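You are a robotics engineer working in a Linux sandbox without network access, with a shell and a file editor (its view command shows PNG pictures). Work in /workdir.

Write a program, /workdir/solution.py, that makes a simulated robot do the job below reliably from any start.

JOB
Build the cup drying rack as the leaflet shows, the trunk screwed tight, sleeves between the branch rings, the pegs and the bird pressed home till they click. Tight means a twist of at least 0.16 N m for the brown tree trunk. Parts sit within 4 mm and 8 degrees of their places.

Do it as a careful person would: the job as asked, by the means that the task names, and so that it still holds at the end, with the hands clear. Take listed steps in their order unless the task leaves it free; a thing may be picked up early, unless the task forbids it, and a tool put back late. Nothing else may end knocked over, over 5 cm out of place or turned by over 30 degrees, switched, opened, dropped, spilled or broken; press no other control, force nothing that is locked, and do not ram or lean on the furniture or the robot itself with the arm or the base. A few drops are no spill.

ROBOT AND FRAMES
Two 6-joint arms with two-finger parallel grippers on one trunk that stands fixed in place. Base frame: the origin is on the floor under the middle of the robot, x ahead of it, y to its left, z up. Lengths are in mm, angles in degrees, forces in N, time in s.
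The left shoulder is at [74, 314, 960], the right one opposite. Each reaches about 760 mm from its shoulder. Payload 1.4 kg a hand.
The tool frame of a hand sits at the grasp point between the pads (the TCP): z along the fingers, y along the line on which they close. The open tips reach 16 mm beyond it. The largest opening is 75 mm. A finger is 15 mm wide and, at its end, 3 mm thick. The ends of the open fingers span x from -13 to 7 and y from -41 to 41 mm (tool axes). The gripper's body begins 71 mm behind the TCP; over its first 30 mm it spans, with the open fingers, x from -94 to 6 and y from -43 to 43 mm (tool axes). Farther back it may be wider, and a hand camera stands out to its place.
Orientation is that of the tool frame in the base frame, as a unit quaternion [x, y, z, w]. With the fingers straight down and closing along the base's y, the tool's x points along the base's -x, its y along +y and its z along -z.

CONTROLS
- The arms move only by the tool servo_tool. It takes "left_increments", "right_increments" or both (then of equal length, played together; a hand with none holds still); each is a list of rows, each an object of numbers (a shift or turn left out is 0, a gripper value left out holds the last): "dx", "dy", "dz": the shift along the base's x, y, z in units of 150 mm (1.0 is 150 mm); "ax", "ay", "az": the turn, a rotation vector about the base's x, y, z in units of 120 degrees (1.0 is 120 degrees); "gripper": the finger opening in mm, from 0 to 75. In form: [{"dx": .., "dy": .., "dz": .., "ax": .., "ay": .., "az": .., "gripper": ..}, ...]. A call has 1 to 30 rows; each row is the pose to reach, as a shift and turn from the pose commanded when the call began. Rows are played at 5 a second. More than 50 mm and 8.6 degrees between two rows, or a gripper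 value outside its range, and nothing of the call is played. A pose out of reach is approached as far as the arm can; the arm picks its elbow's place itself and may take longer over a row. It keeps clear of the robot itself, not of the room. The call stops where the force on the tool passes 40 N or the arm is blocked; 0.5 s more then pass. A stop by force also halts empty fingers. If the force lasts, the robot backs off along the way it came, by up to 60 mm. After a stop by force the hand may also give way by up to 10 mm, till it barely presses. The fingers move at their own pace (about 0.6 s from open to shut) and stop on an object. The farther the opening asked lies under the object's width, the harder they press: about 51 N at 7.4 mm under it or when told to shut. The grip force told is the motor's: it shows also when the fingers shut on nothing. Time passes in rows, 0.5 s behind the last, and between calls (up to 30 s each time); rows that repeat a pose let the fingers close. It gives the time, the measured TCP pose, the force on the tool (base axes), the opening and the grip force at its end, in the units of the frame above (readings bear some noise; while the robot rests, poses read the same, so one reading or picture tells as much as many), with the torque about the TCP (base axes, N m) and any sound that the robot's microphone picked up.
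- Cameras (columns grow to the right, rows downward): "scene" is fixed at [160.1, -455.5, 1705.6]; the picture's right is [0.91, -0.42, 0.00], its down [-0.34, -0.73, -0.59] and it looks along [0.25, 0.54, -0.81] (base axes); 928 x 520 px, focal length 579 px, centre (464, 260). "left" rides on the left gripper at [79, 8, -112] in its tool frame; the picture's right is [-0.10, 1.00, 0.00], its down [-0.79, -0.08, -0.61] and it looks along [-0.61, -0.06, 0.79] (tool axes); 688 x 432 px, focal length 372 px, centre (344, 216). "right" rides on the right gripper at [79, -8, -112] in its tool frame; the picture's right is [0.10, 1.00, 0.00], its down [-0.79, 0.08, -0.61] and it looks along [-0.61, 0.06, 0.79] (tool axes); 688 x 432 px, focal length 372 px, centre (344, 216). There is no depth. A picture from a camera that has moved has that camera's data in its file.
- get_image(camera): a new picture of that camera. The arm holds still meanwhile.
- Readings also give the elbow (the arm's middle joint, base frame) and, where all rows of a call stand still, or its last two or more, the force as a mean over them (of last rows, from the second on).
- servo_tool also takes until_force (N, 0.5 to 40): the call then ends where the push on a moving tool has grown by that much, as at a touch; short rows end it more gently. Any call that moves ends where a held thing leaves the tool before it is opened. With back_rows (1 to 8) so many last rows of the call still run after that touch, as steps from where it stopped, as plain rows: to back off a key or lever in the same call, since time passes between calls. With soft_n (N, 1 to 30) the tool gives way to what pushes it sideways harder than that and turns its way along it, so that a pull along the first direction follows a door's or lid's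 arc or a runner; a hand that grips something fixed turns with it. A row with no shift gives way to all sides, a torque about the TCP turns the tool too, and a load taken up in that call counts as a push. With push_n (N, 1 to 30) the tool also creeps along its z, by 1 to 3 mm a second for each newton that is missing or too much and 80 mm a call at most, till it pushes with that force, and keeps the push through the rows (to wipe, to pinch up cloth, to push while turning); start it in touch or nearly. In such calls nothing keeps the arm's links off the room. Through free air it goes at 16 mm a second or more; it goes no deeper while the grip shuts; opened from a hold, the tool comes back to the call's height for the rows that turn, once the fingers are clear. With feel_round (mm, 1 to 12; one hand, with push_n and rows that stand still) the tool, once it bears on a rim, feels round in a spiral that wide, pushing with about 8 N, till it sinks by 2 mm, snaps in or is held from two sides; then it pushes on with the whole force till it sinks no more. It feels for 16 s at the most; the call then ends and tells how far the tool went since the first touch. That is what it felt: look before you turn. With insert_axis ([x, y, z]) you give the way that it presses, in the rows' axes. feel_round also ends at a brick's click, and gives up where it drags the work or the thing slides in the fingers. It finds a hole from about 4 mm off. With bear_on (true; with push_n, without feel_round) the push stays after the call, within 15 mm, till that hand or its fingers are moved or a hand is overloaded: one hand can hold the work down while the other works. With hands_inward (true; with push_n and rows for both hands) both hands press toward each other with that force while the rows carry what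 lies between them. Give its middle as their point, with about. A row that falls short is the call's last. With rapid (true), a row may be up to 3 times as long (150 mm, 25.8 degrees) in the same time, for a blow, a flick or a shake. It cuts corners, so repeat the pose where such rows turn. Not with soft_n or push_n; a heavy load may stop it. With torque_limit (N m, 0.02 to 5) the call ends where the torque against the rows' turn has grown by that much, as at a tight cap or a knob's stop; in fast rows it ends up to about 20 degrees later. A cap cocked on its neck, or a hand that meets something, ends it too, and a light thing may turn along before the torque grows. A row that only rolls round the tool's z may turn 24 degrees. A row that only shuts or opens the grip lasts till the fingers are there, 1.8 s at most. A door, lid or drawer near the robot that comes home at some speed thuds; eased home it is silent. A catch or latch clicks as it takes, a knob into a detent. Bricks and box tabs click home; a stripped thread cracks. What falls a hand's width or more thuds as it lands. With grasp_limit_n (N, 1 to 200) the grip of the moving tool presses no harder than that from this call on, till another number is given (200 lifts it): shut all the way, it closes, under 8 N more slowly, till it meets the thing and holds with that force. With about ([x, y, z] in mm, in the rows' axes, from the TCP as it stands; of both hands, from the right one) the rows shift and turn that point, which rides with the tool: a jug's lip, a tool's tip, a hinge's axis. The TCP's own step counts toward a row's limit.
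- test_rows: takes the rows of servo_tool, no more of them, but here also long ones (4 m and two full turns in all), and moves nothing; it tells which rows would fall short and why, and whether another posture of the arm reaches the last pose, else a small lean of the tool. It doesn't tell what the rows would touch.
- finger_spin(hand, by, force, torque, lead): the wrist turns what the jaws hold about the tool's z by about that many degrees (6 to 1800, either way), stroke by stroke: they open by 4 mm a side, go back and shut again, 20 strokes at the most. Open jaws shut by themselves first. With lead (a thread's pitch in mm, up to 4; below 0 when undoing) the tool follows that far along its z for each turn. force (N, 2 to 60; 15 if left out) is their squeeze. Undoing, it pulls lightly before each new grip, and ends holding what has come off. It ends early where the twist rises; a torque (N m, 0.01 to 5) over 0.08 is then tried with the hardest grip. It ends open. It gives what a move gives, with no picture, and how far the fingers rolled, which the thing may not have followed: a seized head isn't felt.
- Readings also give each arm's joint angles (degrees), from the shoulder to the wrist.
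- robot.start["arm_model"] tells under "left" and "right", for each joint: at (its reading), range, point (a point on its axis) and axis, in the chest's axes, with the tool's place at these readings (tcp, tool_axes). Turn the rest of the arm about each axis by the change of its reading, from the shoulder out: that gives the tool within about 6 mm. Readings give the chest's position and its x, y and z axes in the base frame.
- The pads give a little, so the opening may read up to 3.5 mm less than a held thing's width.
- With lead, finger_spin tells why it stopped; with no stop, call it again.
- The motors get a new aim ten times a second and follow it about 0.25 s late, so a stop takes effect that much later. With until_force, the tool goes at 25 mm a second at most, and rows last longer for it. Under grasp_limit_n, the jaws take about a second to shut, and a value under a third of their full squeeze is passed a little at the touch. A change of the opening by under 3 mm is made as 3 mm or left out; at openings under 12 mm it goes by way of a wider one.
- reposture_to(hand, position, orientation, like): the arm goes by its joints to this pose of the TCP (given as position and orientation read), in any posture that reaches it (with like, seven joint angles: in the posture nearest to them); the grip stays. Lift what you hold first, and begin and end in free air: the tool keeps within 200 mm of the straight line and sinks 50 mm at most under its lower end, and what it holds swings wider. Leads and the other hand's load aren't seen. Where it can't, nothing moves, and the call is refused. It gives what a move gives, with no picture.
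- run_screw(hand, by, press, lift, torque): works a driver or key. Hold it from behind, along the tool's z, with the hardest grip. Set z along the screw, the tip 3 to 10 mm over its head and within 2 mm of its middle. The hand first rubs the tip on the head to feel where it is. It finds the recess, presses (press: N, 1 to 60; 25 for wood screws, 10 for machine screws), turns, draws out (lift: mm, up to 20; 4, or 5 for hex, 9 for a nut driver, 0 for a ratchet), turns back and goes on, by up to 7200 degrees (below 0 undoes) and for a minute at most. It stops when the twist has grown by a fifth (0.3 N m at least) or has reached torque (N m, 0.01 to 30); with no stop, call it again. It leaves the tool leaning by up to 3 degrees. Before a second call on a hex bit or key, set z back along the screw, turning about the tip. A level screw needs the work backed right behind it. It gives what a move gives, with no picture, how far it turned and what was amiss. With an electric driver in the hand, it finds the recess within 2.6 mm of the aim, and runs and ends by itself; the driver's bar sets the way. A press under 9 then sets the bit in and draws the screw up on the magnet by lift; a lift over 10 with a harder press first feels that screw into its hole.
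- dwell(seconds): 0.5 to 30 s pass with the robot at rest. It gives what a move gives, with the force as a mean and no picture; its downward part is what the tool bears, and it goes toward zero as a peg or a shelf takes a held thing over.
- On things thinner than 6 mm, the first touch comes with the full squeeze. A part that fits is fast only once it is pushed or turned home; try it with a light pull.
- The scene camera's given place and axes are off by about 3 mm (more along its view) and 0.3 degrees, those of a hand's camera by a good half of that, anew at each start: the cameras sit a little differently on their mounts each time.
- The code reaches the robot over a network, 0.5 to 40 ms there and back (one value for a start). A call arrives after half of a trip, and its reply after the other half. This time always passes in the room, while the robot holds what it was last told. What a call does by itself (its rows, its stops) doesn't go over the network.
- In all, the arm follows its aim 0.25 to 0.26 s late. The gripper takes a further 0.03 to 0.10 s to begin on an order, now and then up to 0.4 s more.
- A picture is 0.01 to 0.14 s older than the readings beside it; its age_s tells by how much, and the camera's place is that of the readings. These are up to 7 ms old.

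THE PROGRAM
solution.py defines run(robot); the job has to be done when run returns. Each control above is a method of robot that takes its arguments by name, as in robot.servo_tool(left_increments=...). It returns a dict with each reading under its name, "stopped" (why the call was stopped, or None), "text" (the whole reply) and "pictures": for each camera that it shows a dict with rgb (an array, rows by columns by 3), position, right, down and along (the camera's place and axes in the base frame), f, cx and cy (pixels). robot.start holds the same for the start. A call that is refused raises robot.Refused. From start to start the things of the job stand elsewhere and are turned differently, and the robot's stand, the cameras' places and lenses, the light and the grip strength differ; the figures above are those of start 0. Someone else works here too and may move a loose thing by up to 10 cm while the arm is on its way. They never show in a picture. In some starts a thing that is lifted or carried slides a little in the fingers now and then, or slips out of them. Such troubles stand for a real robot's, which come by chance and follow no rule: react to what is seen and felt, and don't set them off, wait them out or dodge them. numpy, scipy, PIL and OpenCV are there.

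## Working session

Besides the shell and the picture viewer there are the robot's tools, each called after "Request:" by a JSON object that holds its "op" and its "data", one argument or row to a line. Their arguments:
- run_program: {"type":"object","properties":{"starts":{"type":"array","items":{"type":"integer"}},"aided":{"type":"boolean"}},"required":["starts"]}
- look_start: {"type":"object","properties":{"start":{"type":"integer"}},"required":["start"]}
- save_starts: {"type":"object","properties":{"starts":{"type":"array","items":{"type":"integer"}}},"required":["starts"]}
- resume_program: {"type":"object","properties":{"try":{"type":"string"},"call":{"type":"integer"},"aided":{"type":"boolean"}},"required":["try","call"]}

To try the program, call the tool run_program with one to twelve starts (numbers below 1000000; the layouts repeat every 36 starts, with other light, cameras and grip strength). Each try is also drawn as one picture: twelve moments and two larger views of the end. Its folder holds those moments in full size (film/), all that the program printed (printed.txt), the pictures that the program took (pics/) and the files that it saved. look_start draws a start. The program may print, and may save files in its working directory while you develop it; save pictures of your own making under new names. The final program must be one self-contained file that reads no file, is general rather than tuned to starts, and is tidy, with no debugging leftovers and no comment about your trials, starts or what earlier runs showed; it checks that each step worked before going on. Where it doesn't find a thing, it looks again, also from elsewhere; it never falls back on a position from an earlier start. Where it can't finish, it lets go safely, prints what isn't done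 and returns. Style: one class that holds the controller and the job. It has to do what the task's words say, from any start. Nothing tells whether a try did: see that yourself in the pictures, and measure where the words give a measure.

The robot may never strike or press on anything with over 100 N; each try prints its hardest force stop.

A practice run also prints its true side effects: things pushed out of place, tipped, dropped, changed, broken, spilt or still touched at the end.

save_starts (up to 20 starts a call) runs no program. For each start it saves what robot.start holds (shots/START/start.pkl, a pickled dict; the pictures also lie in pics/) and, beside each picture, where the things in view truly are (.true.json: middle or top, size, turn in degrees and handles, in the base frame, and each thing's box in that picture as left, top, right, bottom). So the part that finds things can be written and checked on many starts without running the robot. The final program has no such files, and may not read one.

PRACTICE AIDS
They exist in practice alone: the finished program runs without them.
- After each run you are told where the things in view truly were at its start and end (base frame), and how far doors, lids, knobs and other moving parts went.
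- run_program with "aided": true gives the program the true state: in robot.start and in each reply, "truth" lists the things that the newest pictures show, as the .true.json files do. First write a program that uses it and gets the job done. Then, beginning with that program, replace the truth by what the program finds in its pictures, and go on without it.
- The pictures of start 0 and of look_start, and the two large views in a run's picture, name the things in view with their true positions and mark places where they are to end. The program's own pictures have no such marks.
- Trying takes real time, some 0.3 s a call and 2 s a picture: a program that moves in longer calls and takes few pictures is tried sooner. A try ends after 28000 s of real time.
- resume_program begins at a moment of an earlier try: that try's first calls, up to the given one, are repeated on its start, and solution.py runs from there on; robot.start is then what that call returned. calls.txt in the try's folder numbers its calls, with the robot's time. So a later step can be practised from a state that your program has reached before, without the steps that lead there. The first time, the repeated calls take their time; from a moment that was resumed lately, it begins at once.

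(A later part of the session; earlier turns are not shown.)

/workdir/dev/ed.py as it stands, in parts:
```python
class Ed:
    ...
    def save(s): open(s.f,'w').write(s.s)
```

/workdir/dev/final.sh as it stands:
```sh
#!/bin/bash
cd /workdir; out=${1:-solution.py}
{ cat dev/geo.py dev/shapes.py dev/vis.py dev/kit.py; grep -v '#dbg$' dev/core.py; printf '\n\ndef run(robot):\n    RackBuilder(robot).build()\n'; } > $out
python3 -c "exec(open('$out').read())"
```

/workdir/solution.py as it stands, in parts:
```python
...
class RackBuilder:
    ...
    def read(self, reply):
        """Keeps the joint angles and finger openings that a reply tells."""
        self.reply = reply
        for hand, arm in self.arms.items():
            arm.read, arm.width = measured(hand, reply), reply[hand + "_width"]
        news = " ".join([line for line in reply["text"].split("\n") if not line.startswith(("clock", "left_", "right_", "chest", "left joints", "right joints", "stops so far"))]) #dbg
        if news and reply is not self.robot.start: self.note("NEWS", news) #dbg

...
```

```bash
cd /workdir; dev/final.sh; cp solution.py dev/final_v2.py; wc solution.py; awk 'length>120' solution.py | head; grep -n "dbg\|self.note\|self.show\|self.keep\|checkpoint\|self.trace\|self.text\|truth\|open(\|pickle\|traceback" solution.py; python3 -m pyflakes solution.py 2>&1 | head; python3 - <<'EOF'
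import ast,re,collections
src=open('/workdir/solution.py').read()
t=ast.parse(src)
names=[n.name for n in ast.walk(t) if isinstance(n,(ast.FunctionDef,ast.ClassDef))]
for n in t.body:
    if isinstance(n,ast.Assign):
        for x in n.targets:
            names+= [y.id for y in ast.walk(x) if isinstance(y,ast.Name)]
for n in names:
    if len(re.findall(r'\b'+n+r'\b',src))<2: print('unused',n)
# unused locals
for f in ast.walk(t):
    if isinstance(f,ast.FunctionDef):
        st=collections.Counter();ld=collections.Counter()
        for y in ast.walk(f):
            if isinstance(y,ast.Name):
                (st if isinstance(y.ctx,ast.Store) else ld)[y.id]+=1
        for a in f.args.args+f.args.kwonlyargs: st[a.arg]+=1
        u=[k for k in st if not ld[k] and k not in('_','self')]
        if u: print(f.name,u)
EOF
cat dev/shapes.py
```

```text
  1871  12345 100657 solution.py
python3.13: No module named pyflakes
unused run
unused __init__


# ---------------------------------------------------------------- shapes, as unions of convex solids

def circle(radius, z=0.0, x=0.0, y=0.0, count=36):
    angle = np.arange(count) * 2 * np.pi / count
    return np.column_stack([x + radius * np.cos(angle), y + radius * np.sin(angle), np.full(count, float(z))])


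def lathe(*profile):
    """Convex solid of revolution from (height, radius) pairs."""
    return np.vstack([circle(radius, z) for z, radius in profile])


def ball(centre, radius, count=140):
    k = np.arange(count) + 0.5
    z = 1 - 2 * k / count
    ring = np.sqrt(1 - z * z)
    return np.asarray(centre) + 1.012 * np.asarray(radius) * np.column_stack(
        [ring * np.cos(2.39996 * k), ring * np.sin(2.39996 * k), z])


def wire(points, radius):
    return [np.vstack([ball(a, radius, 90), ball(b, radius, 90)]) for a, b in zip(points, points[1:])]


def box(xs, ys, zs):
    return np.array([(x, y, z) for x in xs for y in ys for z in zs], float)


def rim(radius, z=0.0, x=0.0, y=0.0, count=20):
    """Edge of a hole: points, and directions that lead from the material into the hole."""
    return np.hstack([circle(radius, z, x, y, count), -circle(1.0, count=count)])


def ledge(first, last, outward, count):
    return np.hstack([np.linspace(first, last, count), np.tile(outward, (count, 1))])


def cloud(solids, cell=4.0):
    """Points all over the skins of solids."""
    points = [np.empty((0, 3))]
    for solid in solids:
        ends = solid[ConvexHull(solid).simplices]
        points.append(np.linspace(ends[:, 0], ends[:, 1], 24).reshape(-1, 3))
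    points = np.vstack(points)
    return points[np.unique(np.round(points / cell), axis=0, return_index=True)[1]]


def model(colour, solids=(), marks=(), insets=()):
    """A shape: its solids, edges marked on it, and small shapes of other colours that belong to it."""
    return SimpleNamespace(colour=colour, solids=list(solids), marks=np.vstack([np.empty((0, 6)), *marks]),
                           insets=list(insets), points=cloud(solids))


def peg_model(colour, length, pin=11.0, pin_r=3.6, collar_r=7.3, collar=2.5, r=5.95, planted=False):
    solids = [lathe((pin, collar_r), (pin + collar, collar_r)),
              np.vstack([circle(r, pin), ball((0, 0, length - r), r)])]
    return model(colour, solids + ([] if planted else [lathe((0, pin_r - 0.8), (1.2, pin_r), (pin, pin_r))]))


def trunk_model(foot_r=14.0, grip=14.0, cone_r=10.6, shoulder=80.0, r=5.8, top=172.0):
    return model("brown", [lathe((0, foot_r), (grip, foot_r), (shoulder, cone_r)),
                           lathe((shoulder, r), (top - 1.5, r), (top, r - 1.5))])


def ring_model(colour, reach, elbow=0.75, hub_r=14.0, hub=13.5, root_z=6.2, elbow_z=10.1, tip_z=23.7,
               r=3.14, tip_r=4.16, hole=6.3):
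    solids = [lathe((0, hub_r), (hub, hub_r))]
    for angle in (45, 135, 225, 315):
        path = apply(turn(2, angle), [(hub_r - 1, 0, root_z), (elbow * reach, 0, elbow_z), (reach, 0, tip_z)])
        solids += wire(path, r) + [ball(path[-1], tip_r)]
    return model(colour, solids, [rim(hole, hub)])


def tube_model(colour, r, height, hole, chamfer, edge=0.6):
    wall = lathe((0, r - edge), (edge, r), (height - edge, r), (height, r - edge))
    return model(colour, [wall], [rim(hole, height - chamfer, count=30)])


def hoop_model(planted=False, r=3.15, bend=18.0, top=62.0, half=6.0, length=11.0, low=54.3, high=70.7, edge=2.7):
    angle = np.radians(np.arange(0, 91, 22.5))
    side = [(0, 35, 11.5 + r)] + [(0, 35 - bend + bend * np.cos(a), top - bend + bend * np.sin(a)) for a in angle]
    path = np.array(side + [(0, -y, z) for _, y, z in side[::-1]])
    low, high = np.array([-half, -length, low]), np.array([half, length, high])
    block = np.vstack([box(*zip(low + cut, high - cut)) for cut in edge * (1 - np.eye(3))])
    pins = [lathe((0, 1.7), (1.5, 2.7), (14, 2.7)) + (0, y, 0) for y in (-35, 35)]
    return model("white", wire(path, r) + [block] + ([] if planted else pins))


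def bird_model():
    beak = apply(shift(-12.1, 0, 28) @ turn(1, -90), lathe((0, 2.0), (4, 0.2)))
    tail = apply(shift(7, 0, 20.5) @ turn(1, -18), box((0, 12.6), (-2.9, 2.9), (-2, 2)))
    return model("red", [np.vstack([lathe((0, 11), (14, 11)), ball((0, 0, 15.5), 11.4, 300)]),
                         ball((-5.2, 0, 28.2), 7.1), tail], insets=[model("yellow", [beak])])


def posed(shape, pose):
    """The same shape, described in another frame."""
    marks = np.hstack([apply(pose, shape.marks[:, :3]), shape.marks[:, 3:] @ pose[:3, :3].T])
    return SimpleNamespace(colour=shape.colour, solids=[apply(pose, solid) for solid in shape.solids], marks=marks,
                           insets=[], points=apply(pose, shape.points))


# The base: origin in the middle of its top, x towards the pegs.
BASE_HALF = np.array([133.0, 88.0])
STUD, WELL, CLEARING = (14.0, 36.0), (14.0, -48.0), (-45.0, 0.0)
YELLOW_HOLES, TEAL_HOLES = ([(x, y) for y in (-60.0, -20.0, 20.0, 60.0)] for x in (70.0, 112.0))
HOOP_PLACES = [(x, 0.0) for x in (-31.0, -58.0, -85.0, -112.0)]
BASE_EDGE = model("lawn", marks=([ledge((-124, 85 * s, 0), (124, 85 * s, 0), (0, s, 0), 50) for s in (-1, 1)]
                                 + [ledge((130 * s, -79, 0), (130 * s, 79, 0), (s, 0, 0), 34) for s in (-1, 1)]))
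BASE = model("lawn", marks=([rim(9.8, 0, x, y) for x, y in YELLOW_HOLES + TEAL_HOLES]
                            + [rim(3.1, 0, x, y, 12) for x, _ in HOOP_PLACES for y in (-35, 35)]
                            + [rim(20.5, 0, *WELL, 40), BASE_EDGE.marks]))

# A finger's cross sections: z, x from, x to, inner and outer y beyond half the opening.
FINGER = np.array([(16, -6, 6, 0, 3), (0, -17, 7, 0, 6), (-30, -45, 7.5, 1, 14), (-55, -92, 8, 2, 27),
                   (-68, -94, 8, 2, 27)], float)


def hand_solids(width):
    """Fingers and gripper body in the tool frame."""
    solids = [box((-94, 9), (-45, 45), (-95, -62))]
    for side in (-1, 1):
        cuts = [box(cut[1:3], side * (width / 2 + cut[3:]), cut[:1]) for cut in FINGER]
        solids += [np.vstack(pair) for pair in zip(cuts, cuts[1:])]
    return solids


CAMERA_AT = {"left": np.array([87.0, 9.0, -123.0]), "right": np.array([87.0, -9.0, -123.0])}


def hand_distance(hand, widths, points, roll=0.0):
    """Distance of points, given in the tool frame, from the fingers, the gripper, the wrist and the camera.

    The fingers count at one opening, or at all openings between two.
    """
    x, y, z = np.moveaxis(points, -1, 0)
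    narrow, wide = np.broadcast_to(widths, 2)

    def beyond(value, low, high):
        return np.maximum(np.maximum(low - value, value - high), 0)

    back, front, inner, outer = (np.interp(-z, -FINGER[:, 0], FINGER[:, k]) for k in range(1, 5))
    finger = ((0.7 * np.maximum(back - x, 0) + np.maximum(x - front, 0)) ** 2
              + beyond(np.abs(y), narrow / 2 + inner, wide / 2 + outer) ** 2 + beyond(z, -68, 16) ** 2)
    body = beyond(x, -94, 8) ** 2 + beyond(y, -43, 43) ** 2 + beyond(z, -101, -66) ** 2
    wrist = beyond(np.hypot(x + 44, y), 0, 36) ** 2 + beyond(z, -275, -101) ** 2
    rod = np.sqrt(beyond(x, -20, 87) ** 2 + y ** 2 + (z + 124) ** 2) - 12
    camera = norm(points - CAMERA_AT[hand], axis=-1) - 21
    motor = norm(points + TCP_OFFSET + apply(turn(2, -roll), 58 * X), axis=-1) - 38
    return np.min([np.sqrt(np.min([finger, body, wrist], axis=0)), rod, camera, motor], axis=0)
```

Request:
{"op": "run_program", "data": {
  "starts": [2000,2001,2002,2003,2004,2005,2006,2007,2008,2009,2010,2011]
}}

```text
start 2000: the program ran to its end; ended at 1329 s after 794 calls; force stops 0; side effects: none; picture: runs/069_start2000/film.png
truly, at the start (base frame, mm): green rack base middle [424.0, 4.0, 763.0], turned 7.0 degrees; white plate hoop middle [334.0, 365.0, 784.0], turned -92.0 degrees; white plate hoop middle [333.0, 325.0, 784.0], turned -92.0 degrees; white plate hoop middle [331.0, 285.0, 784.0], turned -92.0 degrees; white plate hoop middle [329.0, 245.0, 784.0], turned -92.0 degrees; blue spoon holder middle [316.0, -177.0, 775.0], turned 86.0 degrees; large green branch ring middle [509.0, -205.0, 762.0], turned 86.0 degrees; brown trunk sleeve middle [356.0, -285.0, 759.0], turned 86.0 degrees; medium orange branch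 ring middle [408.0, -193.0, 762.0], turned 86.0 degrees; brown trunk sleeve middle [352.0, -340.0, 759.0], turned 86.0 degrees; small pink branch ring middle [424.0, -314.0, 762.0], turned 86.0 degrees; short yellow peg middle [455.0, 375.0, 780.0], turned 88.0 degrees; short yellow peg middle [453.0, 325.0, 780.0], turned 88.0 degrees; short yellow peg middle [451.0, 275.0, 780.0], turned 88.0 degrees; short yellow peg middle [449.0, 225.0, 780.0], turned 88.0 degrees; tall teal peg middle [505.0, 373.0, 803.0], turned 88.0 degrees
truly, at the end (base frame, mm): green rack base middle [391.0, 26.0, 763.0], turned 41.0 degrees; white plate hoop middle [347.0, -12.0, 788.0], turned -139.0 degrees; white plate hoop middle [367.0, 6.0, 788.0], turned -139.0 degrees; white plate hoop middle [306.0, -47.0, 788.0], turned -138.0 degrees; white plate hoop middle [327.0, -30.0, 788.0], turned -139.0 degrees; blue spoon holder middle [432.0, -1.0, 779.0], turned 99.0 degrees; large green branch ring middle [377.0, 63.0, 858.0], turned 131.0 degrees; medium orange branch ring middle [378.0, 62.0, 892.0], turned 131.0 degrees; brown trunk sleeve middle [377.0, 62.0, 903.0], turned 139.0 degrees; small pink branch ring middle [378.0, 63.0, 926.0], turned 131.0 degrees; short yellow peg middle [456.0, 58.0, 784.0], turned 44.0 degrees; short yellow peg middle [483.0, 28.0, 784.0], turned 47.0 degrees; tall teal peg middle [435.0, 146.0, 807.0], turned 54.0 degrees; tall teal peg middle [514.0, 56.0, 807.0], turned 55.0 degrees; tall teal peg middle [488.0, 86.0, 807.0], turned 60.0 degrees; tall teal peg middle [461.0, 116.0, 807.0], turned 71.0 degrees
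The rack is built.

start 2001: the program ran to its end; ended at 1804 s after 1070 calls; force stops 0; side effects: none; picture: runs/069_start2001/film.png
truly, at the start (base frame, mm): green rack base middle [520.0, 39.0, 763.0], turned 11.0 degrees; white plate hoop middle [456.0, 410.0, 784.0], turned -90.0 degrees; white plate hoop middle [456.0, 370.0, 784.0], turned -90.0 degrees; white plate hoop middle [456.0, 330.0, 784.0], turned -90.0 degrees; white plate hoop middle [456.0, 290.0, 784.0], turned -90.0 degrees; blue spoon holder middle [399.0, -154.0, 775.0], turned 94.0 degrees; large green branch ring middle [609.0, -143.0, 762.0], turned -111.0 degrees; brown trunk sleeve middle [452.0, -256.0, 759.0], turned 94.0 degrees; medium orange branch ring middle [492.0, -158.0, 762.0], turned 94.0 degrees; brown trunk sleeve middle [456.0, -311.0, 759.0], turned 94.0 degrees; small pink branch ring middle [524.0, -277.0, 762.0], turned 94.0 degrees; short yellow peg middle [576.0, 425.0, 780.0], turned 90.0 degrees; short yellow peg middle [576.0, 375.0, 780.0], turned 90.0 degrees; short yellow peg middle [576.0, 325.0, 780.0], turned 90.0 degrees; short yellow peg middle [576.0, 275.0, 780.0], turned 90.0 degrees; tall teal peg middle [626.0, 425.0, 803.0], turned 90.0 degrees
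truly, at the end (base frame, mm): green rack base middle [478.0, 71.0, 763.0], turned 50.0 degrees; white plate hoop middle [441.0, 26.0, 788.0], turned -130.0 degrees; white plate hoop middle [458.0, 47.0, 788.0], turned -130.0 degrees; white plate hoop middle [423.0, 5.0, 788.0], turned -130.0 degrees; white plate hoop middle [406.0, -15.0, 788.0], turned -130.0 degrees; blue spoon holder middle [523.0, 50.0, 779.0], turned 103.0 degrees; large green branch ring middle [460.0, 105.0, 858.0], turned -40.0 degrees; brown trunk sleeve middle [460.0, 104.0, 869.0], turned 133.0 degrees; medium orange branch ring middle [460.0, 104.0, 892.0], turned 140.0 degrees; brown trunk sleeve middle [459.0, 104.0, 903.0], turned 145.0 degrees; small pink branch ring middle [460.0, 104.0, 926.0], turned 140.0 degrees; short yellow peg middle [569.0, 86.0, 785.0], turned 54.0 degrees; short yellow peg middle [538.0, 111.0, 784.0], turned 62.0 degrees; short yellow peg middle [477.0, 163.0, 784.0], turned 71.0 degrees; tall teal peg middle [565.0, 143.0, 807.0], turned 56.0 degrees; tall teal peg middle [504.0, 195.0, 807.0], turned 54.0 degrees
The rack is built.

start 2002: the program ran to its end; ended at 1523 s after 880 calls; force stops 0; side effects: none; picture: runs/069_start2002/film.png
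truly, at the start (base frame, mm): green rack base middle [515.0, 90.0, 763.0], turned 167.0 degrees; white plate hoop middle [456.0, 410.0, 784.0], turned -90.0 degrees; white plate hoop middle [456.0, 370.0, 784.0], turned -90.0 degrees; white plate hoop middle [456.0, 330.0, 784.0], turned -90.0 degrees; white plate hoop middle [456.0, 290.0, 784.0], turned -90.0 degrees; blue spoon holder middle [401.0, -111.0, 775.0], turned 92.0 degrees; large green branch ring middle [596.0, -120.0, 762.0], turned 92.0 degrees; brown trunk sleeve middle [451.0, -214.0, 759.0], turned 92.0 degrees; medium orange branch ring middle [494.0, -118.0, 762.0], turned 92.0 degrees; brown trunk sleeve middle [463.0, -283.0, 759.0], turned 159.0 degrees; small pink branch ring middle [522.0, -237.0, 762.0], turned 92.0 degrees; short yellow peg middle [576.0, 425.0, 780.0], turned 90.0 degrees; short yellow peg middle [576.0, 375.0, 780.0], turned 90.0 degrees; short yellow peg middle [576.0, 325.0, 780.0], turned 90.0 degrees; short yellow peg middle [576.0, 275.0, 780.0], turned 90.0 degrees; tall teal peg middle [626.0, 425.0, 803.0], turned 90.0 degrees
truly, at the end (base frame, mm): green rack base middle [462.0, 89.0, 763.0], turned 56.0 degrees; white plate hoop middle [398.0, -3.0, 788.0], turned -124.0 degrees; white plate hoop middle [413.0, 19.0, 788.0], turned -124.0 degrees; white plate hoop middle [428.0, 41.0, 788.0], turned -125.0 degrees; white plate hoop middle [444.0, 64.0, 788.0], turned -125.0 degrees; blue spoon holder middle [508.0, 73.0, 779.0], turned 101.0 degrees; large green branch ring middle [440.0, 121.0, 858.0], turned 146.0 degrees; brown trunk sleeve middle [440.0, 121.0, 869.0], turned 129.0 degrees; medium orange branch ring middle [440.0, 121.0,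 892.0], turned 145.0 degrees; brown trunk sleeve middle [440.0, 121.0, 903.0], turned 119.0 degrees; short yellow peg middle [551.0, 113.0, 784.0], turned 54.0 degrees; short yellow peg middle [518.0, 136.0, 784.0], turned 59.0 degrees; tall teal peg middle [508.0, 193.0, 807.0], turned 59.0 degrees; tall teal peg middle [574.0, 148.0, 807.0], turned 68.0 degrees; tall teal peg middle [541.0, 170.0, 807.0], turned 73.0 degrees; brown tree trunk middle [440.0, 121.0, 852.0], turned 137.0 degrees
The rack is built.

start 2003: the program ran to its end; ended at 1320 s after 779 calls; force stops 0; side effects: none; picture: runs/069_start2003/film.png
truly, at the start (base frame, mm): green rack base middle [415.0, -17.0, 763.0], turned -168.0 degrees; white plate hoop middle [356.0, 310.0, 784.0], turned -90.0 degrees; white plate hoop middle [356.0, 270.0, 784.0], turned -90.0 degrees; white plate hoop middle [356.0, 230.0, 784.0], turned -90.0 degrees; white plate hoop middle [356.0, 190.0, 784.0], turned -90.0 degrees; blue spoon holder middle [308.0, -216.0, 775.0], turned 88.0 degrees; large green branch ring middle [502.0, -237.0, 762.0], turned 88.0 degrees; brown trunk sleeve middle [352.0, -322.0, 759.0], turned 88.0 degrees; medium orange branch ring middle [400.0, -229.0, 762.0], turned 88.0 degrees; brown trunk sleeve middle [350.0, -377.0, 759.0], turned 88.0 degrees; small pink branch ring middle [421.0, -349.0, 762.0], turned 88.0 degrees; short yellow peg middle [476.0, 325.0, 780.0], turned 90.0 degrees; short yellow peg middle [476.0, 275.0, 780.0], turned 90.0 degrees; short yellow peg middle [476.0, 225.0, 780.0], turned 90.0 degrees; short yellow peg middle [476.0, 175.0, 780.0], turned 90.0 degrees; tall teal peg middle [526.0, 325.0, 803.0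], turned 90.0 degrees
truly, at the end (base frame, mm): green rack base middle [397.0, -13.0, 763.0], turned 45.0 degrees; white plate hoop middle [355.0, -54.0, 788.0], turned -135.0 degrees; white plate hoop middle [375.0, -35.0, 788.0], turned -135.0 degrees; white plate hoop middle [336.0, -73.0, 788.0], turned -135.0 degrees; white plate hoop middle [317.0, -92.0, 788.0], turned -135.0 degrees; blue spoon holder middle [439.0, -37.0, 779.0], turned 107.0 degrees; large green branch ring middle [381.0, 22.0, 858.0], turned 135.0 degrees; brown trunk sleeve middle [382.0, 22.0, 869.0], turned 138.0 degrees; medium orange branch ring middle [381.0, 21.0, 892.0], turned 136.0 degrees; brown trunk sleeve middle [381.0, 21.0, 903.0], turned -157.0 degrees; small pink branch ring middle [381.0, 21.0, 926.0], turned 135.0 degrees; short yellow peg middle [489.0, -6.0, 784.0], turned 47.0 degrees; short yellow peg middle [460.0, 22.0, 784.0], turned 54.0 degrees; short yellow peg middle [432.0, 50.0, 784.0], turned 30.0 degrees; tall teal peg middle [462.0, 80.0, 807.0], turned 53.0 degrees; tall teal peg middle [434.0, 108.0, 807.0], turned 71.0 degrees
The rack is built.

start 2004: the program ran to its end; ended at 1283 s after 755 calls; force stops 0; side effects: none; picture: runs/069_start2004/film.png
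truly, at the start (base frame, mm): green rack base middle [447.0, -28.0, 763.0], turned -100.0 degrees; white plate hoop middle [351.0, 309.0, 784.0], turned -90.0 degrees; white plate hoop middle [351.0, 269.0, 784.0], turned -90.0 degrees; white plate hoop middle [351.0, 229.0, 784.0], turned -90.0 degrees; white plate hoop middle [351.0, 189.0, 784.0], turned -90.0 degrees; blue spoon holder middle [325.0, -242.0, 775.0], turned 92.0 degrees; large green branch ring middle [520.0, -252.0, 762.0], turned 92.0 degrees; brown trunk sleeve middle [375.0, -346.0, 759.0], turned 92.0 degrees; medium orange branch ring middle [418.0, -249.0, 762.0], turned 92.0 degrees; brown trunk sleeve middle [373.0, -386.0, 759.0], turned 90.0 degrees; small pink branch ring middle [445.0, -369.0, 762.0], turned 92.0 degrees; short yellow peg middle [471.0, 325.0, 780.0], turned 90.0 degrees; short yellow peg middle [471.0, 275.0, 780.0], turned 90.0 degrees; short yellow peg middle [471.0, 225.0, 780.0], turned 90.0 degrees; short yellow peg middle [472.0, 175.0, 780.0], turned 90.0 degrees; tall teal peg middle [521.0, 325.0, 803.0], turned 90.0 degrees
truly, at the end (base frame, mm): green rack base middle [401.0, -26.0, 763.0], turned 37.0 degrees; white plate hoop middle [375.0, -44.0, 788.0], turned -143.0 degrees; white plate hoop middle [354.0, -61.0, 788.0], turned -143.0 degrees; white plate hoop middle [333.0, -76.0, 788.0], turned -143.0 degrees; white plate hoop middle [311.0, -93.0, 788.0], turned -143.0 degrees; blue spoon holder middle [440.0, -55.0, 779.0], turned 109.0 degrees; large green branch ring middle [390.0, 12.0, 858.0], turned 127.0 degrees; brown trunk sleeve middle [391.0, 12.0, 903.0], turned 143.0 degrees; medium orange branch ring middle [390.0, 11.0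, 892.0], turned 127.0 degrees; brown trunk sleeve middle [390.0, 11.0, 869.0], turned -178.0 degrees; small pink branch ring middle [390.0, 11.0, 926.0], turned 127.0 degrees; short yellow peg middle [469.0, 1.0, 784.0], turned 44.0 degrees; short yellow peg middle [444.0, 33.0, 784.0], turned 33.0 degrees; short yellow peg middle [493.0, -31.0, 784.0], turned 63.0 degrees; tall teal peg middle [478.0, 58.0, 807.0], turned 51.0 degrees; tall teal peg middle [454.0, 90.0, 807.0], turned 67.0 degrees
The rack is built.

start 2005: the program ran to its end; ended at 1289 s after 767 calls; force stops 0; side effects: none; picture: runs/069_start2005/film.png
truly, at the start (base frame, mm): green rack base middle [443.0, -37.0, 763.0], turned -175.0 degrees; white plate hoop middle [384.0, 302.0, 784.0], turned -88.0 degrees; white plate hoop middle [385.0, 262.0, 784.0], turned -88.0 degrees; white plate hoop middle [386.0, 222.0, 784.0], turned -88.0 degrees; white plate hoop middle [388.0, 182.0, 784.0], turned -88.0 degrees; blue spoon holder middle [349.0, -219.0, 775.0], turned 92.0 degrees; large green branch ring middle [544.0, -227.0, 762.0], turned 92.0 degrees; brown trunk sleeve middle [400.0, -322.0, 759.0], turned 92.0 degrees; medium orange branch ring middle [442.0, -226.0, 762.0], turned 92.0 degrees; brown trunk sleeve middle [387.0, -392.0, 759.0], turned 148.0 degrees; small pink branch ring middle [470.0, -345.0, 762.0], turned 92.0 degrees; short yellow peg middle [503.0, 321.0, 780.0], turned 92.0 degrees; short yellow peg middle [505.0, 271.0, 780.0], turned 92.0 degrees; short yellow peg middle [506.0, 221.0, 780.0], turned 92.0 degrees; short yellow peg middle [508.0, 171.0, 780.0], turned 92.0 degrees; tall teal peg middle [553.0, 322.0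, 803.0], turned 92.0 degrees
truly, at the end (base frame, mm): green rack base middle [442.0, -16.0, 763.0], turned 44.0 degrees; white plate hoop middle [419.0, -37.0, 788.0], turned -136.0 degrees; white plate hoop middle [381.0, -75.0, 788.0], turned -136.0 degrees; white plate hoop middle [361.0, -94.0, 788.0], turned -136.0 degrees; white plate hoop middle [400.0, -56.0, 788.0], turned -136.0 degrees; blue spoon holder middle [484.0, -41.0, 779.0], turned 106.0 degrees; large green branch ring middle [427.0, 20.0, 858.0], turned 134.0 degrees; brown trunk sleeve middle [427.0, 20.0, 869.0], turned 136.0 degrees; medium orange branch ring middle [427.0, 19.0, 892.0], turned 134.0 degrees; brown trunk sleeve middle [427.0, 20.0, 903.0], turned -84.0 degrees; small pink branch ring middle [427.0, 20.0, 926.0], turned 134.0 degrees; short yellow peg middle [450.0, 76.0, 784.0], turned 54.0 degrees; short yellow peg middle [534.0, -10.0, 784.0], turned 68.0 degrees; short yellow peg middle [506.0, 19.0, 784.0], turned 53.0 degrees; tall teal peg middle [480.0, 105.0, 807.0], turned 61.0 degrees; tall teal peg middle [508.0, 76.0, 807.0], turned 71.0 degrees
The rack is built.

start 2006: the program ran to its end; ended at 1319 s after 789 calls; force stops 0; side effects: none; picture: runs/069_start2006/film.png
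truly, at the start (base frame, mm): green rack base middle [365.0, 25.0, 763.0], turned 81.0 degrees; white plate hoop middle [291.0, 359.0, 784.0], turned -91.0 degrees; white plate hoop middle [290.0, 319.0, 784.0], turned -91.0 degrees; white plate hoop middle [290.0, 279.0, 784.0], turned -91.0 degrees; white plate hoop middle [290.0, 239.0, 784.0], turned -91.0 degrees; blue spoon holder middle [259.0, -181.0, 775.0], turned 90.0 degrees; large green branch ring middle [454.0, -198.0, 762.0], turned 90.0 degrees; brown trunk sleeve middle [305.0, -286.0, 759.0], turned 90.0 degrees; medium orange branch ring middle [352.0, -192.0, 762.0], turned 90.0 degrees; brown trunk sleeve middle [321.0, -350.0, 759.0], turned -85.0 degrees; small pink branch ring middle [375.0, -312.0, 762.0], turned 90.0 degrees; short yellow peg middle [411.0, 373.0, 780.0], turned 89.0 degrees; short yellow peg middle [410.0, 323.0, 780.0], turned 89.0 degrees; short yellow peg middle [410.0, 273.0, 780.0], turned 89.0 degrees; short yellow peg middle [409.0, 223.0, 780.0], turned 89.0 degrees; tall teal peg middle [461.0, 372.0, 803.0], turned 89.0 degrees
truly, at the end (base frame, mm): green rack base middle [388.0, 33.0, 763.0], turned 49.0 degrees; white plate hoop middle [315.0, -52.0, 788.0], turned -130.0 degrees; white plate hoop middle [351.0, -12.0, 788.0], turned -131.0 degrees; white plate hoop middle [368.0, 9.0, 788.0], turned -131.0 degrees; white plate hoop middle [333.0, -32.0, 788.0], turned -131.0 degrees; blue spoon holder middle [433.0, 12.0, 779.0], turned 88.0 degrees; large green branch ring middle [371.0, 67.0, 858.0], turned 139.0 degrees; brown trunk sleeve middle [371.0, 67.0, 869.0], turned 114.0 degrees; medium orange branch ring middle [370.0, 66.0, 892.0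], turned 140.0 degrees; brown trunk sleeve middle [370.0, 66.0, 903.0], turned -96.0 degrees; small pink branch ring middle [370.0, 66.0, 926.0], turned 139.0 degrees; short yellow peg middle [419.0, 99.0, 784.0], turned 29.0 degrees; short yellow peg middle [479.0, 47.0, 784.0], turned 50.0 degrees; short yellow peg middle [449.0, 73.0, 784.0], turned 68.0 degrees; tall teal peg middle [507.0, 79.0, 807.0], turned 53.0 degrees; tall teal peg middle [446.0, 131.0, 807.0], turned 59.0 degrees
The rack is built.

start 2007: the program ran to its end; ended at 1317 s after 787 calls; force stops 0; side effects: none; picture: runs/069_start2007/film.png
truly, at the start (base frame, mm): green rack base middle [400.0, 26.0, 763.0], turned -98.0 degrees; white plate hoop middle [356.0, 382.0, 784.0], turned -97.0 degrees; white plate hoop middle [351.0, 342.0, 784.0], turned -97.0 degrees; white plate hoop middle [347.0, 303.0, 784.0], turned -97.0 degrees; white plate hoop middle [342.0, 263.0, 784.0], turned -97.0 degrees; blue spoon holder middle [314.0, -180.0, 775.0], turned 88.0 degrees; large green branch ring middle [508.0, -203.0, 762.0], turned 88.0 degrees; brown trunk sleeve middle [356.0, -287.0, 759.0], turned 88.0 degrees; medium orange branch ring middle [406.0, -194.0, 762.0], turned 88.0 degrees; brown trunk sleeve middle [338.0, -350.0, 759.0], turned 131.0 degrees; small pink branch ring middle [425.0, -315.0, 762.0], turned 88.0 degrees; short yellow peg middle [477.0, 383.0, 780.0], turned 83.0 degrees; short yellow peg middle [471.0, 333.0, 780.0], turned 83.0 degrees; short yellow peg middle [465.0, 283.0, 780.0], turned 83.0 degrees; short yellow peg middle [459.0, 234.0, 780.0], turned 83.0 degrees; tall teal peg middle [527.0, 377.0, 803.0],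 turned 83.0 degrees
truly, at the end (base frame, mm): green rack base middle [391.0, 34.0, 763.0], turned 41.0 degrees; white plate hoop middle [307.0, -40.0, 788.0], turned -139.0 degrees; white plate hoop middle [327.0, -23.0, 788.0], turned -139.0 degrees; white plate hoop middle [348.0, -5.0, 788.0], turned -139.0 degrees; white plate hoop middle [368.0, 14.0, 788.0], turned -139.0 degrees; blue spoon holder middle [433.0, 7.0, 779.0], turned 101.0 degrees; large green branch ring middle [379.0, 70.0, 858.0], turned 131.0 degrees; brown trunk sleeve middle [379.0, 70.0, 869.0], turned 131.0 degrees; medium orange branch ring middle [379.0, 70.0, 892.0], turned 131.0 degrees; brown trunk sleeve middle [379.0, 70.0, 903.0], turned -94.0 degrees; small pink branch ring middle [378.0, 70.0, 926.0], turned 131.0 degrees; short yellow peg middle [484.0, 35.0, 784.0], turned 38.0 degrees; short yellow peg middle [404.0, 125.0, 784.0], turned 54.0 degrees; short yellow peg middle [457.0, 65.0, 784.0], turned 56.0 degrees; short yellow peg middle [431.0, 95.0, 784.0], turned 32.0 degrees; tall teal peg middle [436.0, 153.0, 807.0], turned 52.0 degrees
The rack is built.

start 2008: the program ran to its end; ended at 1365 s after 794 calls; force stops 0; side effects: none; picture: runs/069_start2008/film.png
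truly, at the start (base frame, mm): green rack base middle [403.0, 115.0, 763.0], turned -75.0 degrees; white plate hoop middle [405.0, 473.0, 784.0], turned -93.0 degrees; white plate hoop middle [403.0, 433.0, 784.0], turned -93.0 degrees; white plate hoop middle [400.0, 393.0, 784.0], turned -93.0 degrees; white plate hoop middle [398.0, 353.0, 784.0], turned -93.0 degrees; blue spoon holder middle [366.0, -95.0, 775.0], turned 90.0 degrees; large green branch ring middle [561.0, -110.0, 762.0], turned 90.0 degrees; brown trunk sleeve middle [413.0, -200.0, 759.0], turned 90.0 degrees; medium orange branch ring middle [459.0, -105.0, 762.0], turned 90.0 degrees; brown trunk sleeve middle [413.0, -255.0, 759.0], turned 90.0 degrees; small pink branch ring middle [473.0, -206.0, 762.0], turned -151.0 degrees; short yellow peg middle [525.0, 482.0, 780.0], turned 87.0 degrees; short yellow peg middle [523.0, 432.0, 780.0], turned 87.0 degrees; short yellow peg middle [520.0, 382.0, 780.0], turned 87.0 degrees; short yellow peg middle [517.0, 332.0, 780.0], turned 87.0 degrees; tall teal peg middle [575.0, 479.0, 803.0], turned 87.0 degrees
truly, at the end (base frame, mm): green rack base middle [408.0, 124.0, 763.0], turned 54.0 degrees; white plate hoop middle [342.0, 34.0, 788.0], turned -126.0 degrees; white plate hoop middle [358.0, 55.0, 788.0], turned -126.0 degrees; white plate hoop middle [374.0, 77.0, 788.0], turned -126.0 degrees; white plate hoop middle [390.0, 99.0, 788.0], turned -126.0 degrees; blue spoon holder middle [454.0, 107.0, 779.0], turned 99.0 degrees; large green branch ring middle [388.0, 157.0, 858.0], turned 144.0 degrees; brown trunk sleeve middle [388.0, 157.0, 869.0], turned 129.0 degrees; medium orange branch ring middle [387.0, 156.0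, 892.0], turned 144.0 degrees; brown trunk sleeve middle [387.0, 157.0, 903.0], turned 151.0 degrees; small pink branch ring middle [387.0, 156.0, 926.0], turned -127.0 degrees; short yellow peg middle [466.0, 169.0, 784.0], turned 70.0 degrees; short yellow peg middle [498.0, 145.0, 784.0], turned 54.0 degrees; short yellow peg middle [433.0, 192.0, 784.0], turned 34.0 degrees; tall teal peg middle [523.0, 179.0, 807.0], turned 58.0 degrees; tall teal peg middle [458.0, 226.0, 807.0], turned 66.0 degrees
The rack is built.

start 2009: the program ran to its end; ended at 1338 s after 802 calls; force stops 0; side effects: none; picture: runs/069_start2009/film.png
truly, at the start (base frame, mm): green rack base middle [366.0, 93.0, 763.0], turned 7.0 degrees; white plate hoop middle [306.0, 410.0, 784.0], turned -90.0 degrees; white plate hoop middle [306.0, 370.0, 784.0], turned -90.0 degrees; white plate hoop middle [306.0, 330.0, 784.0], turned -90.0 degrees; white plate hoop middle [306.0, 290.0, 784.0], turned -90.0 degrees; blue spoon holder middle [260.0, -114.0, 775.0], turned 95.0 degrees; large green branch ring middle [456.0, -112.0, 762.0], turned 95.0 degrees; brown trunk sleeve middle [327.0, -227.0, 759.0], turned 154.0 degrees; medium orange branch ring middle [354.0, -116.0, 762.0], turned 95.0 degrees; brown trunk sleeve middle [321.0, -270.0, 759.0], turned 95.0 degrees; small pink branch ring middle [388.0, -234.0, 762.0], turned 95.0 degrees; short yellow peg middle [426.0, 425.0, 780.0], turned 90.0 degrees; short yellow peg middle [426.0, 375.0, 780.0], turned 90.0 degrees; short yellow peg middle [426.0, 325.0, 780.0], turned 90.0 degrees; short yellow peg middle [426.0, 275.0, 780.0], turned 90.0 degrees; tall teal peg middle [476.0, 425.0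, 803.0], turned 90.0 degrees
truly, at the end (base frame, mm): green rack base middle [373.0, 88.0, 763.0], turned 48.0 degrees; white plate hoop middle [298.0, 5.0, 788.0], turned -132.0 degrees; white plate hoop middle [316.0, 25.0, 788.0], turned -132.0 degrees; white plate hoop middle [334.0, 45.0, 788.0], turned -132.0 degrees; white plate hoop middle [353.0, 65.0, 788.0], turned -132.0 degrees; blue spoon holder middle [417.0, 67.0, 779.0], turned 97.0 degrees; large green branch ring middle [355.0, 124.0, 858.0], turned 138.0 degrees; brown trunk sleeve middle [356.0, 123.0, 869.0], turned 166.0 degrees; medium orange branch ring middle [356.0, 123.0, 892.0], turned 138.0 degrees; brown trunk sleeve middle [356.0, 123.0, 903.0], turned 143.0 degrees; small pink branch ring middle [356.0, 123.0, 926.0], turned 139.0 degrees; short yellow peg middle [434.0, 127.0, 784.0], turned 49.0 degrees; short yellow peg middle [375.0, 181.0, 785.0], turned 57.0 degrees; short yellow peg middle [464.0, 101.0, 784.0], turned 55.0 degrees; short yellow peg middle [405.0, 154.0, 784.0], turned 40.0 degrees; tall teal peg middle [433.0, 185.0, 807.0], turned 53.0 degrees
The rack is built.

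start 2010: the program ran to its end; ended at 1287 s after 759 calls; force stops 0; side effects: none; picture: runs/069_start2010/film.png
truly, at the start (base frame, mm): green rack base middle [437.0, 6.0, 763.0], turned 7.0 degrees; white plate hoop middle [344.0, 342.0, 784.0], turned -87.0 degrees; white plate hoop middle [347.0, 302.0, 784.0], turned -87.0 degrees; white plate hoop middle [349.0, 263.0, 784.0], turned -87.0 degrees; white plate hoop middle [351.0, 223.0, 784.0], turned -87.0 degrees; blue spoon holder middle [316.0, -195.0, 775.0], turned 90.0 degrees; large green branch ring middle [521.0, -227.0, 762.0], turned -119.0 degrees; brown trunk sleeve middle [363.0, -300.0, 759.0], turned 90.0 degrees; medium orange branch ring middle [409.0, -205.0, 762.0], turned 90.0 degrees; brown trunk sleeve middle [363.0, -355.0, 759.0], turned 90.0 degrees; small pink branch ring middle [433.0, -325.0, 762.0], turned 90.0 degrees; short yellow peg middle [463.0, 364.0, 780.0], turned 93.0 degrees; short yellow peg middle [466.0, 314.0, 780.0], turned 93.0 degrees; short yellow peg middle [469.0, 264.0, 780.0], turned 93.0 degrees; short yellow peg middle [471.0, 214.0, 780.0], turned 93.0 degrees; tall teal peg middle [513.0, 366.0, 803.0], turned 93.0 degrees
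truly, at the end (base frame, mm): green rack base middle [387.0, 8.0, 763.0], turned 41.0 degrees; white plate hoop middle [343.0, -30.0, 788.0], turned -139.0 degrees; white plate hoop middle [363.0, -12.0, 788.0], turned -139.0 degrees; white plate hoop middle [323.0, -48.0, 788.0], turned -139.0 degrees; white plate hoop middle [302.0, -66.0, 788.0], turned -139.0 degrees; blue spoon holder middle [428.0, -19.0, 779.0], turned 81.0 degrees; large green branch ring middle [374.0, 44.0, 858.0], turned -49.0 degrees; brown trunk sleeve middle [374.0, 44.0, 869.0], turned 135.0 degrees; medium orange branch ring middle [374.0, 45.0, 892.0], turned 131.0 degrees; brown trunk sleeve middle [374.0, 44.0, 903.0], turned -154.0 degrees; small pink branch ring middle [374.0, 44.0, 926.0], turned 131.0 degrees; short yellow peg middle [479.0, 8.0, 784.0], turned 47.0 degrees; short yellow peg middle [401.0, 99.0, 784.0], turned 59.0 degrees; short yellow peg middle [427.0, 69.0, 784.0], turned 41.0 degrees; short yellow peg middle [453.0, 39.0, 784.0], turned 66.0 degrees; tall teal peg middle [485.0, 66.0, 807.0], turned 52.0 degrees
The rack is built.

start 2011: the program ran to its end; ended at 1300 s after 760 calls; force stops 0; side effects: none; picture: runs/069_start2011/film.png
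truly, at the start (base frame, mm): green rack base middle [437.0, 54.0, 763.0], turned -8.0 degrees; white plate hoop middle [345.0, 417.0, 784.0], turned -94.0 degrees; white plate hoop middle [342.0, 377.0, 784.0], turned -94.0 degrees; white plate hoop middle [340.0, 337.0, 784.0], turned -94.0 degrees; white plate hoop middle [337.0, 297.0, 784.0], turned -94.0 degrees; blue spoon holder middle [329.0, -119.0, 775.0], turned 89.0 degrees; large green branch ring middle [523.0, -139.0, 762.0], turned 89.0 degrees; brown trunk sleeve middle [373.0, -225.0, 759.0], turned 89.0 degrees; medium orange branch ring middle [421.0, -131.0, 762.0], turned 89.0 degrees; brown trunk sleeve middle [372.0, -280.0, 759.0], turned 89.0 degrees; small pink branch ring middle [442.0, -252.0, 762.0], turned 89.0 degrees; short yellow peg middle [466.0, 424.0, 780.0], turned 86.0 degrees; short yellow peg middle [462.0, 374.0, 780.0], turned 86.0 degrees; short yellow peg middle [459.0, 324.0, 780.0], turned 86.0 degrees; short yellow peg middle [456.0, 274.0, 780.0], turned 86.0 degrees; tall teal peg middle [516.0, 421.0, 803.0], turned 86.0 degrees
truly, at the end (base frame, mm): green rack base middle [398.0, 86.0, 763.0], turned 49.0 degrees; white plate hoop middle [325.0, 1.0, 788.0], turned -130.0 degrees; white plate hoop middle [342.0, 21.0, 788.0], turned -130.0 degrees; white plate hoop middle [361.0, 42.0, 788.0], turned -131.0 degrees; white plate hoop middle [377.0, 62.0, 788.0], turned -131.0 degrees; blue spoon holder middle [443.0, 65.0, 779.0], turned 98.0 degrees; large green branch ring middle [380.0, 120.0, 858.0], turned 140.0 degrees; brown trunk sleeve middle [380.0, 120.0, 869.0], turned 131.0 degrees; medium orange branch ring middle [380.0, 120.0, 892.0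], turned 140.0 degrees; brown trunk sleeve middle [380.0, 120.0, 903.0], turned 150.0 degrees; small pink branch ring middle [380.0, 120.0, 926.0], turned 140.0 degrees; short yellow peg middle [459.0, 126.0, 784.0], turned 55.0 degrees; short yellow peg middle [489.0, 100.0, 784.0], turned 54.0 degrees; brown tree trunk middle [380.0, 120.0, 852.0], turned 138.0 degrees; red bird middle [382.0, 123.0, 946.0], turned 50.0 degrees; purple tray middle [406.0, 355.0, 753.0], turned -93.0 degrees
The rack is built.
```

```bash
cd /workdir; ls runs/069_start2001; ls runs/069_start2001/film; python3 -c "
from PIL import Image
import glob
for f in sorted(glob.glob('runs/069_start2001/film/*')):
    if f.endswith('png') or f.endswith('jpg'): print(f, Image.open(f).size)
print(Image.open('runs/069_start2001/film.png').size)"; tail -5 runs/069_start2001/calls.txt | cut -c1-200
```

```text
calls.txt
film
film.png
pics
printed.txt
solution.py
00_0s.png
01_62s.png
02_112s.png
03_188s.png
04_296s.png
05_455s.png
06_626s.png
07_860s.png
08_1060s.png
09_1308s.png
10_1529s.png
11_1804s.png
runs/069_start2001/film/00_0s.png (640, 400)
runs/069_start2001/film/01_62s.png (640, 400)
runs/069_start2001/film/02_112s.png (640, 400)
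runs/069_start2001/film/03_188s.png (640, 400)
runs/069_start2001/film/04_296s.png (640, 400)
runs/069_start2001/film/05_455s.png (640, 400)
runs/069_start2001/film/06_626s.png (640, 400)
runs/069_start2001/film/07_860s.png (640, 400)
runs/069_start2001/film/08_1060s.png (640, 400)
runs/069_start2001/film/09_1308s.png (640, 400)
runs/069_start2001/film/10_1529s.png (640, 400)
runs/069_start2001/film/11_1804s.png (640, 400)
(1280, 1000)
1066 1794.3 s servo_tool
1067 1795.5 s servo_tool
1068 1796.7 s servo_tool
1069 1798.4 s servo_tool
1070 1804.4 s servo_tool
```

View /workdir/runs/069_start2001/film.png

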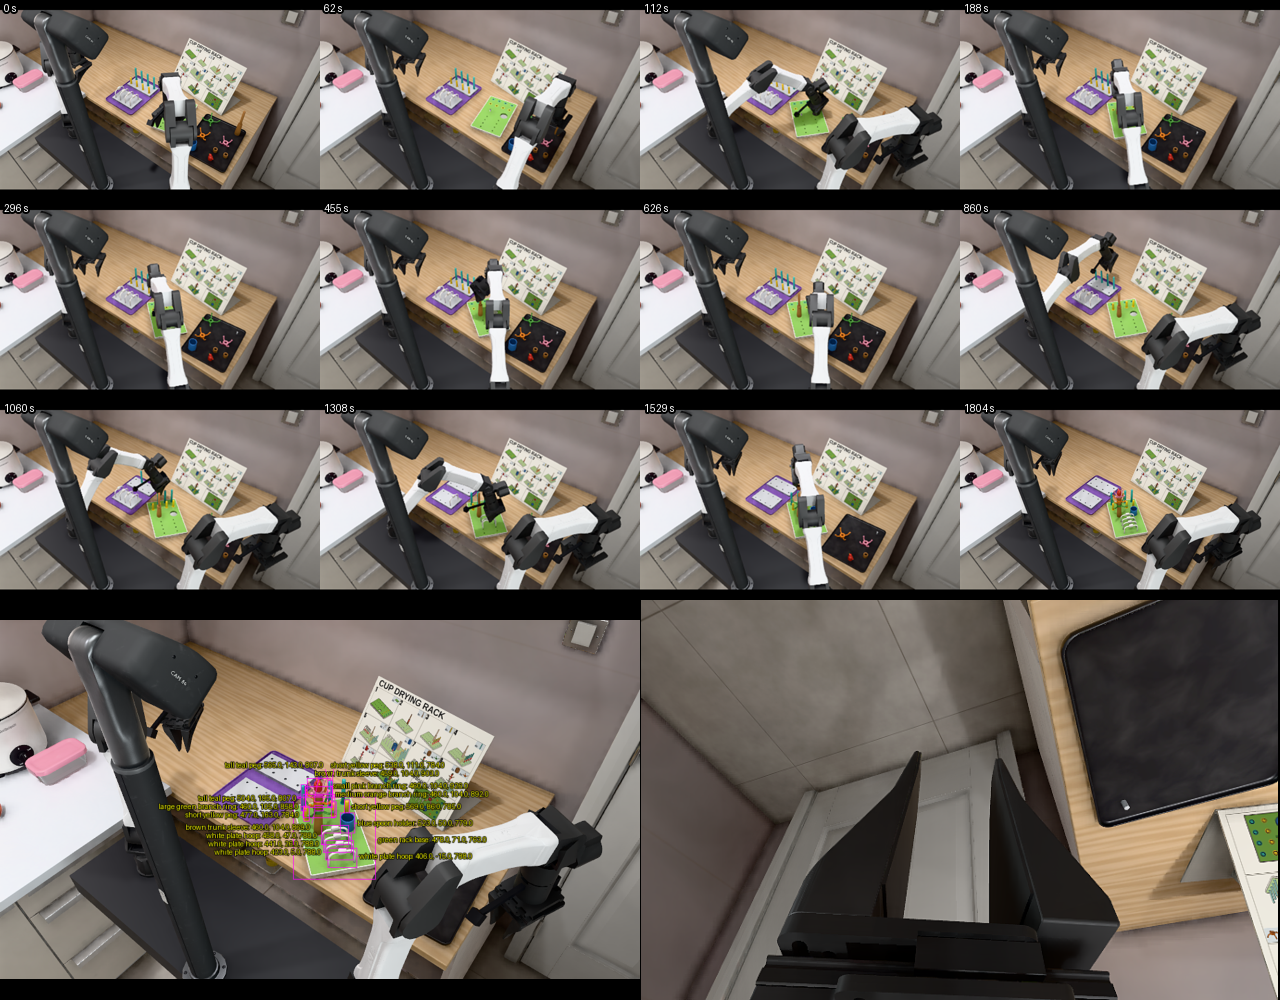

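```bash
cd /workdir; python3 - <<'EOF'
import re
L=[l.split() for l in open('runs/069_start2001/calls.txt') if l[0].isdigit()]
s=''
for l in L[:520]:
    c={'servo_tool':'s','get_image':'I','reposture_to':'R'}.get(l[3],l[3])
    if int(l[0])%50==1: s+='\n%s t=%s '%(l[0],l[1])
    s+=c
print(s)
EOF
grep -c reposture runs/069_start20*/calls.txt; ls runs/069_start2001/pics | tail -4; ls runs/069_start2001/pics | wc -l
python3 - <<'EOF'
from PIL import Image, ImageDraw
import glob
ds=sorted(glob.glob('/workdir/runs/069_start*'))
W=Image.new('RGB',(4*400,3*340))
for k,d in enumerate(ds):
    f=sorted(glob.glob(d+'/film/11_*'))[0]
    im=Image.open(f).convert('RGB').crop((220,110,420,280)).resize((400,340),Image.LANCZOS)
    ImageDraw.Draw(im).text((3,3),d[-4:],fill=(255,255,0))
    W.paste(im,((k%4)*400,(k//4)*340))
W.save('/workdir/dev/ends069.png')
EOF
```

```text
1 t=4.0 ssIsIsIsIsIssIsIsIsIsIsIsIsIssIsIsIsIsssssssssIsIs
51 t=129.7 sssssssssIsssIsssssssIsIsssIssssssssssssssIsssIsss
101 t=214.7 sssIssIsssssssIsssssIsssssIsssssssIsssssssIsssssss
151 t=322.3 IsssssssIsssssssIsssssssIsssssssIsssssssIsssssssIs
201 t=423.6 ssssssIsssssssIssssssssssRsssssIsIsssssssssIsIssss
251 t=525.3 sssIssssssIsIsIsIsIsssssssIsssssssssIsIsssssssssIs
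301 t=649.4 sIsssssIsIsssIssssssssIssssIssIsssssssIsIsssIsssss
351 t=726.6 ssssssIssssIssIsssssssIsIsssIsssssssIsssssIssIssss
401 t=806.4 ssIsIsssIssssssIsssIsssssIssIsssssssssssssIsIsssss
451 t=884.8 ssIsIsssIssssssIsssssssIssssIsssIsssssIssssIssssss
501 t=949.2 ssssssIssssIssIsssss
runs/069_start2000/calls.txt:0
runs/069_start2001/calls.txt:2
runs/069_start2002/calls.txt:1
runs/069_start2003/calls.txt:0
runs/069_start2004/calls.txt:0
runs/069_start2005/calls.txt:0
runs/069_start2006/calls.txt:0
runs/069_start2007/calls.txt:0
runs/069_start2008/calls.txt:1
runs/069_start2009/calls.txt:0
runs/069_start2010/calls.txt:0
runs/069_start2011/calls.txt:0
987_right.json
987_right.png
991_right.json
991_right.png
412
```

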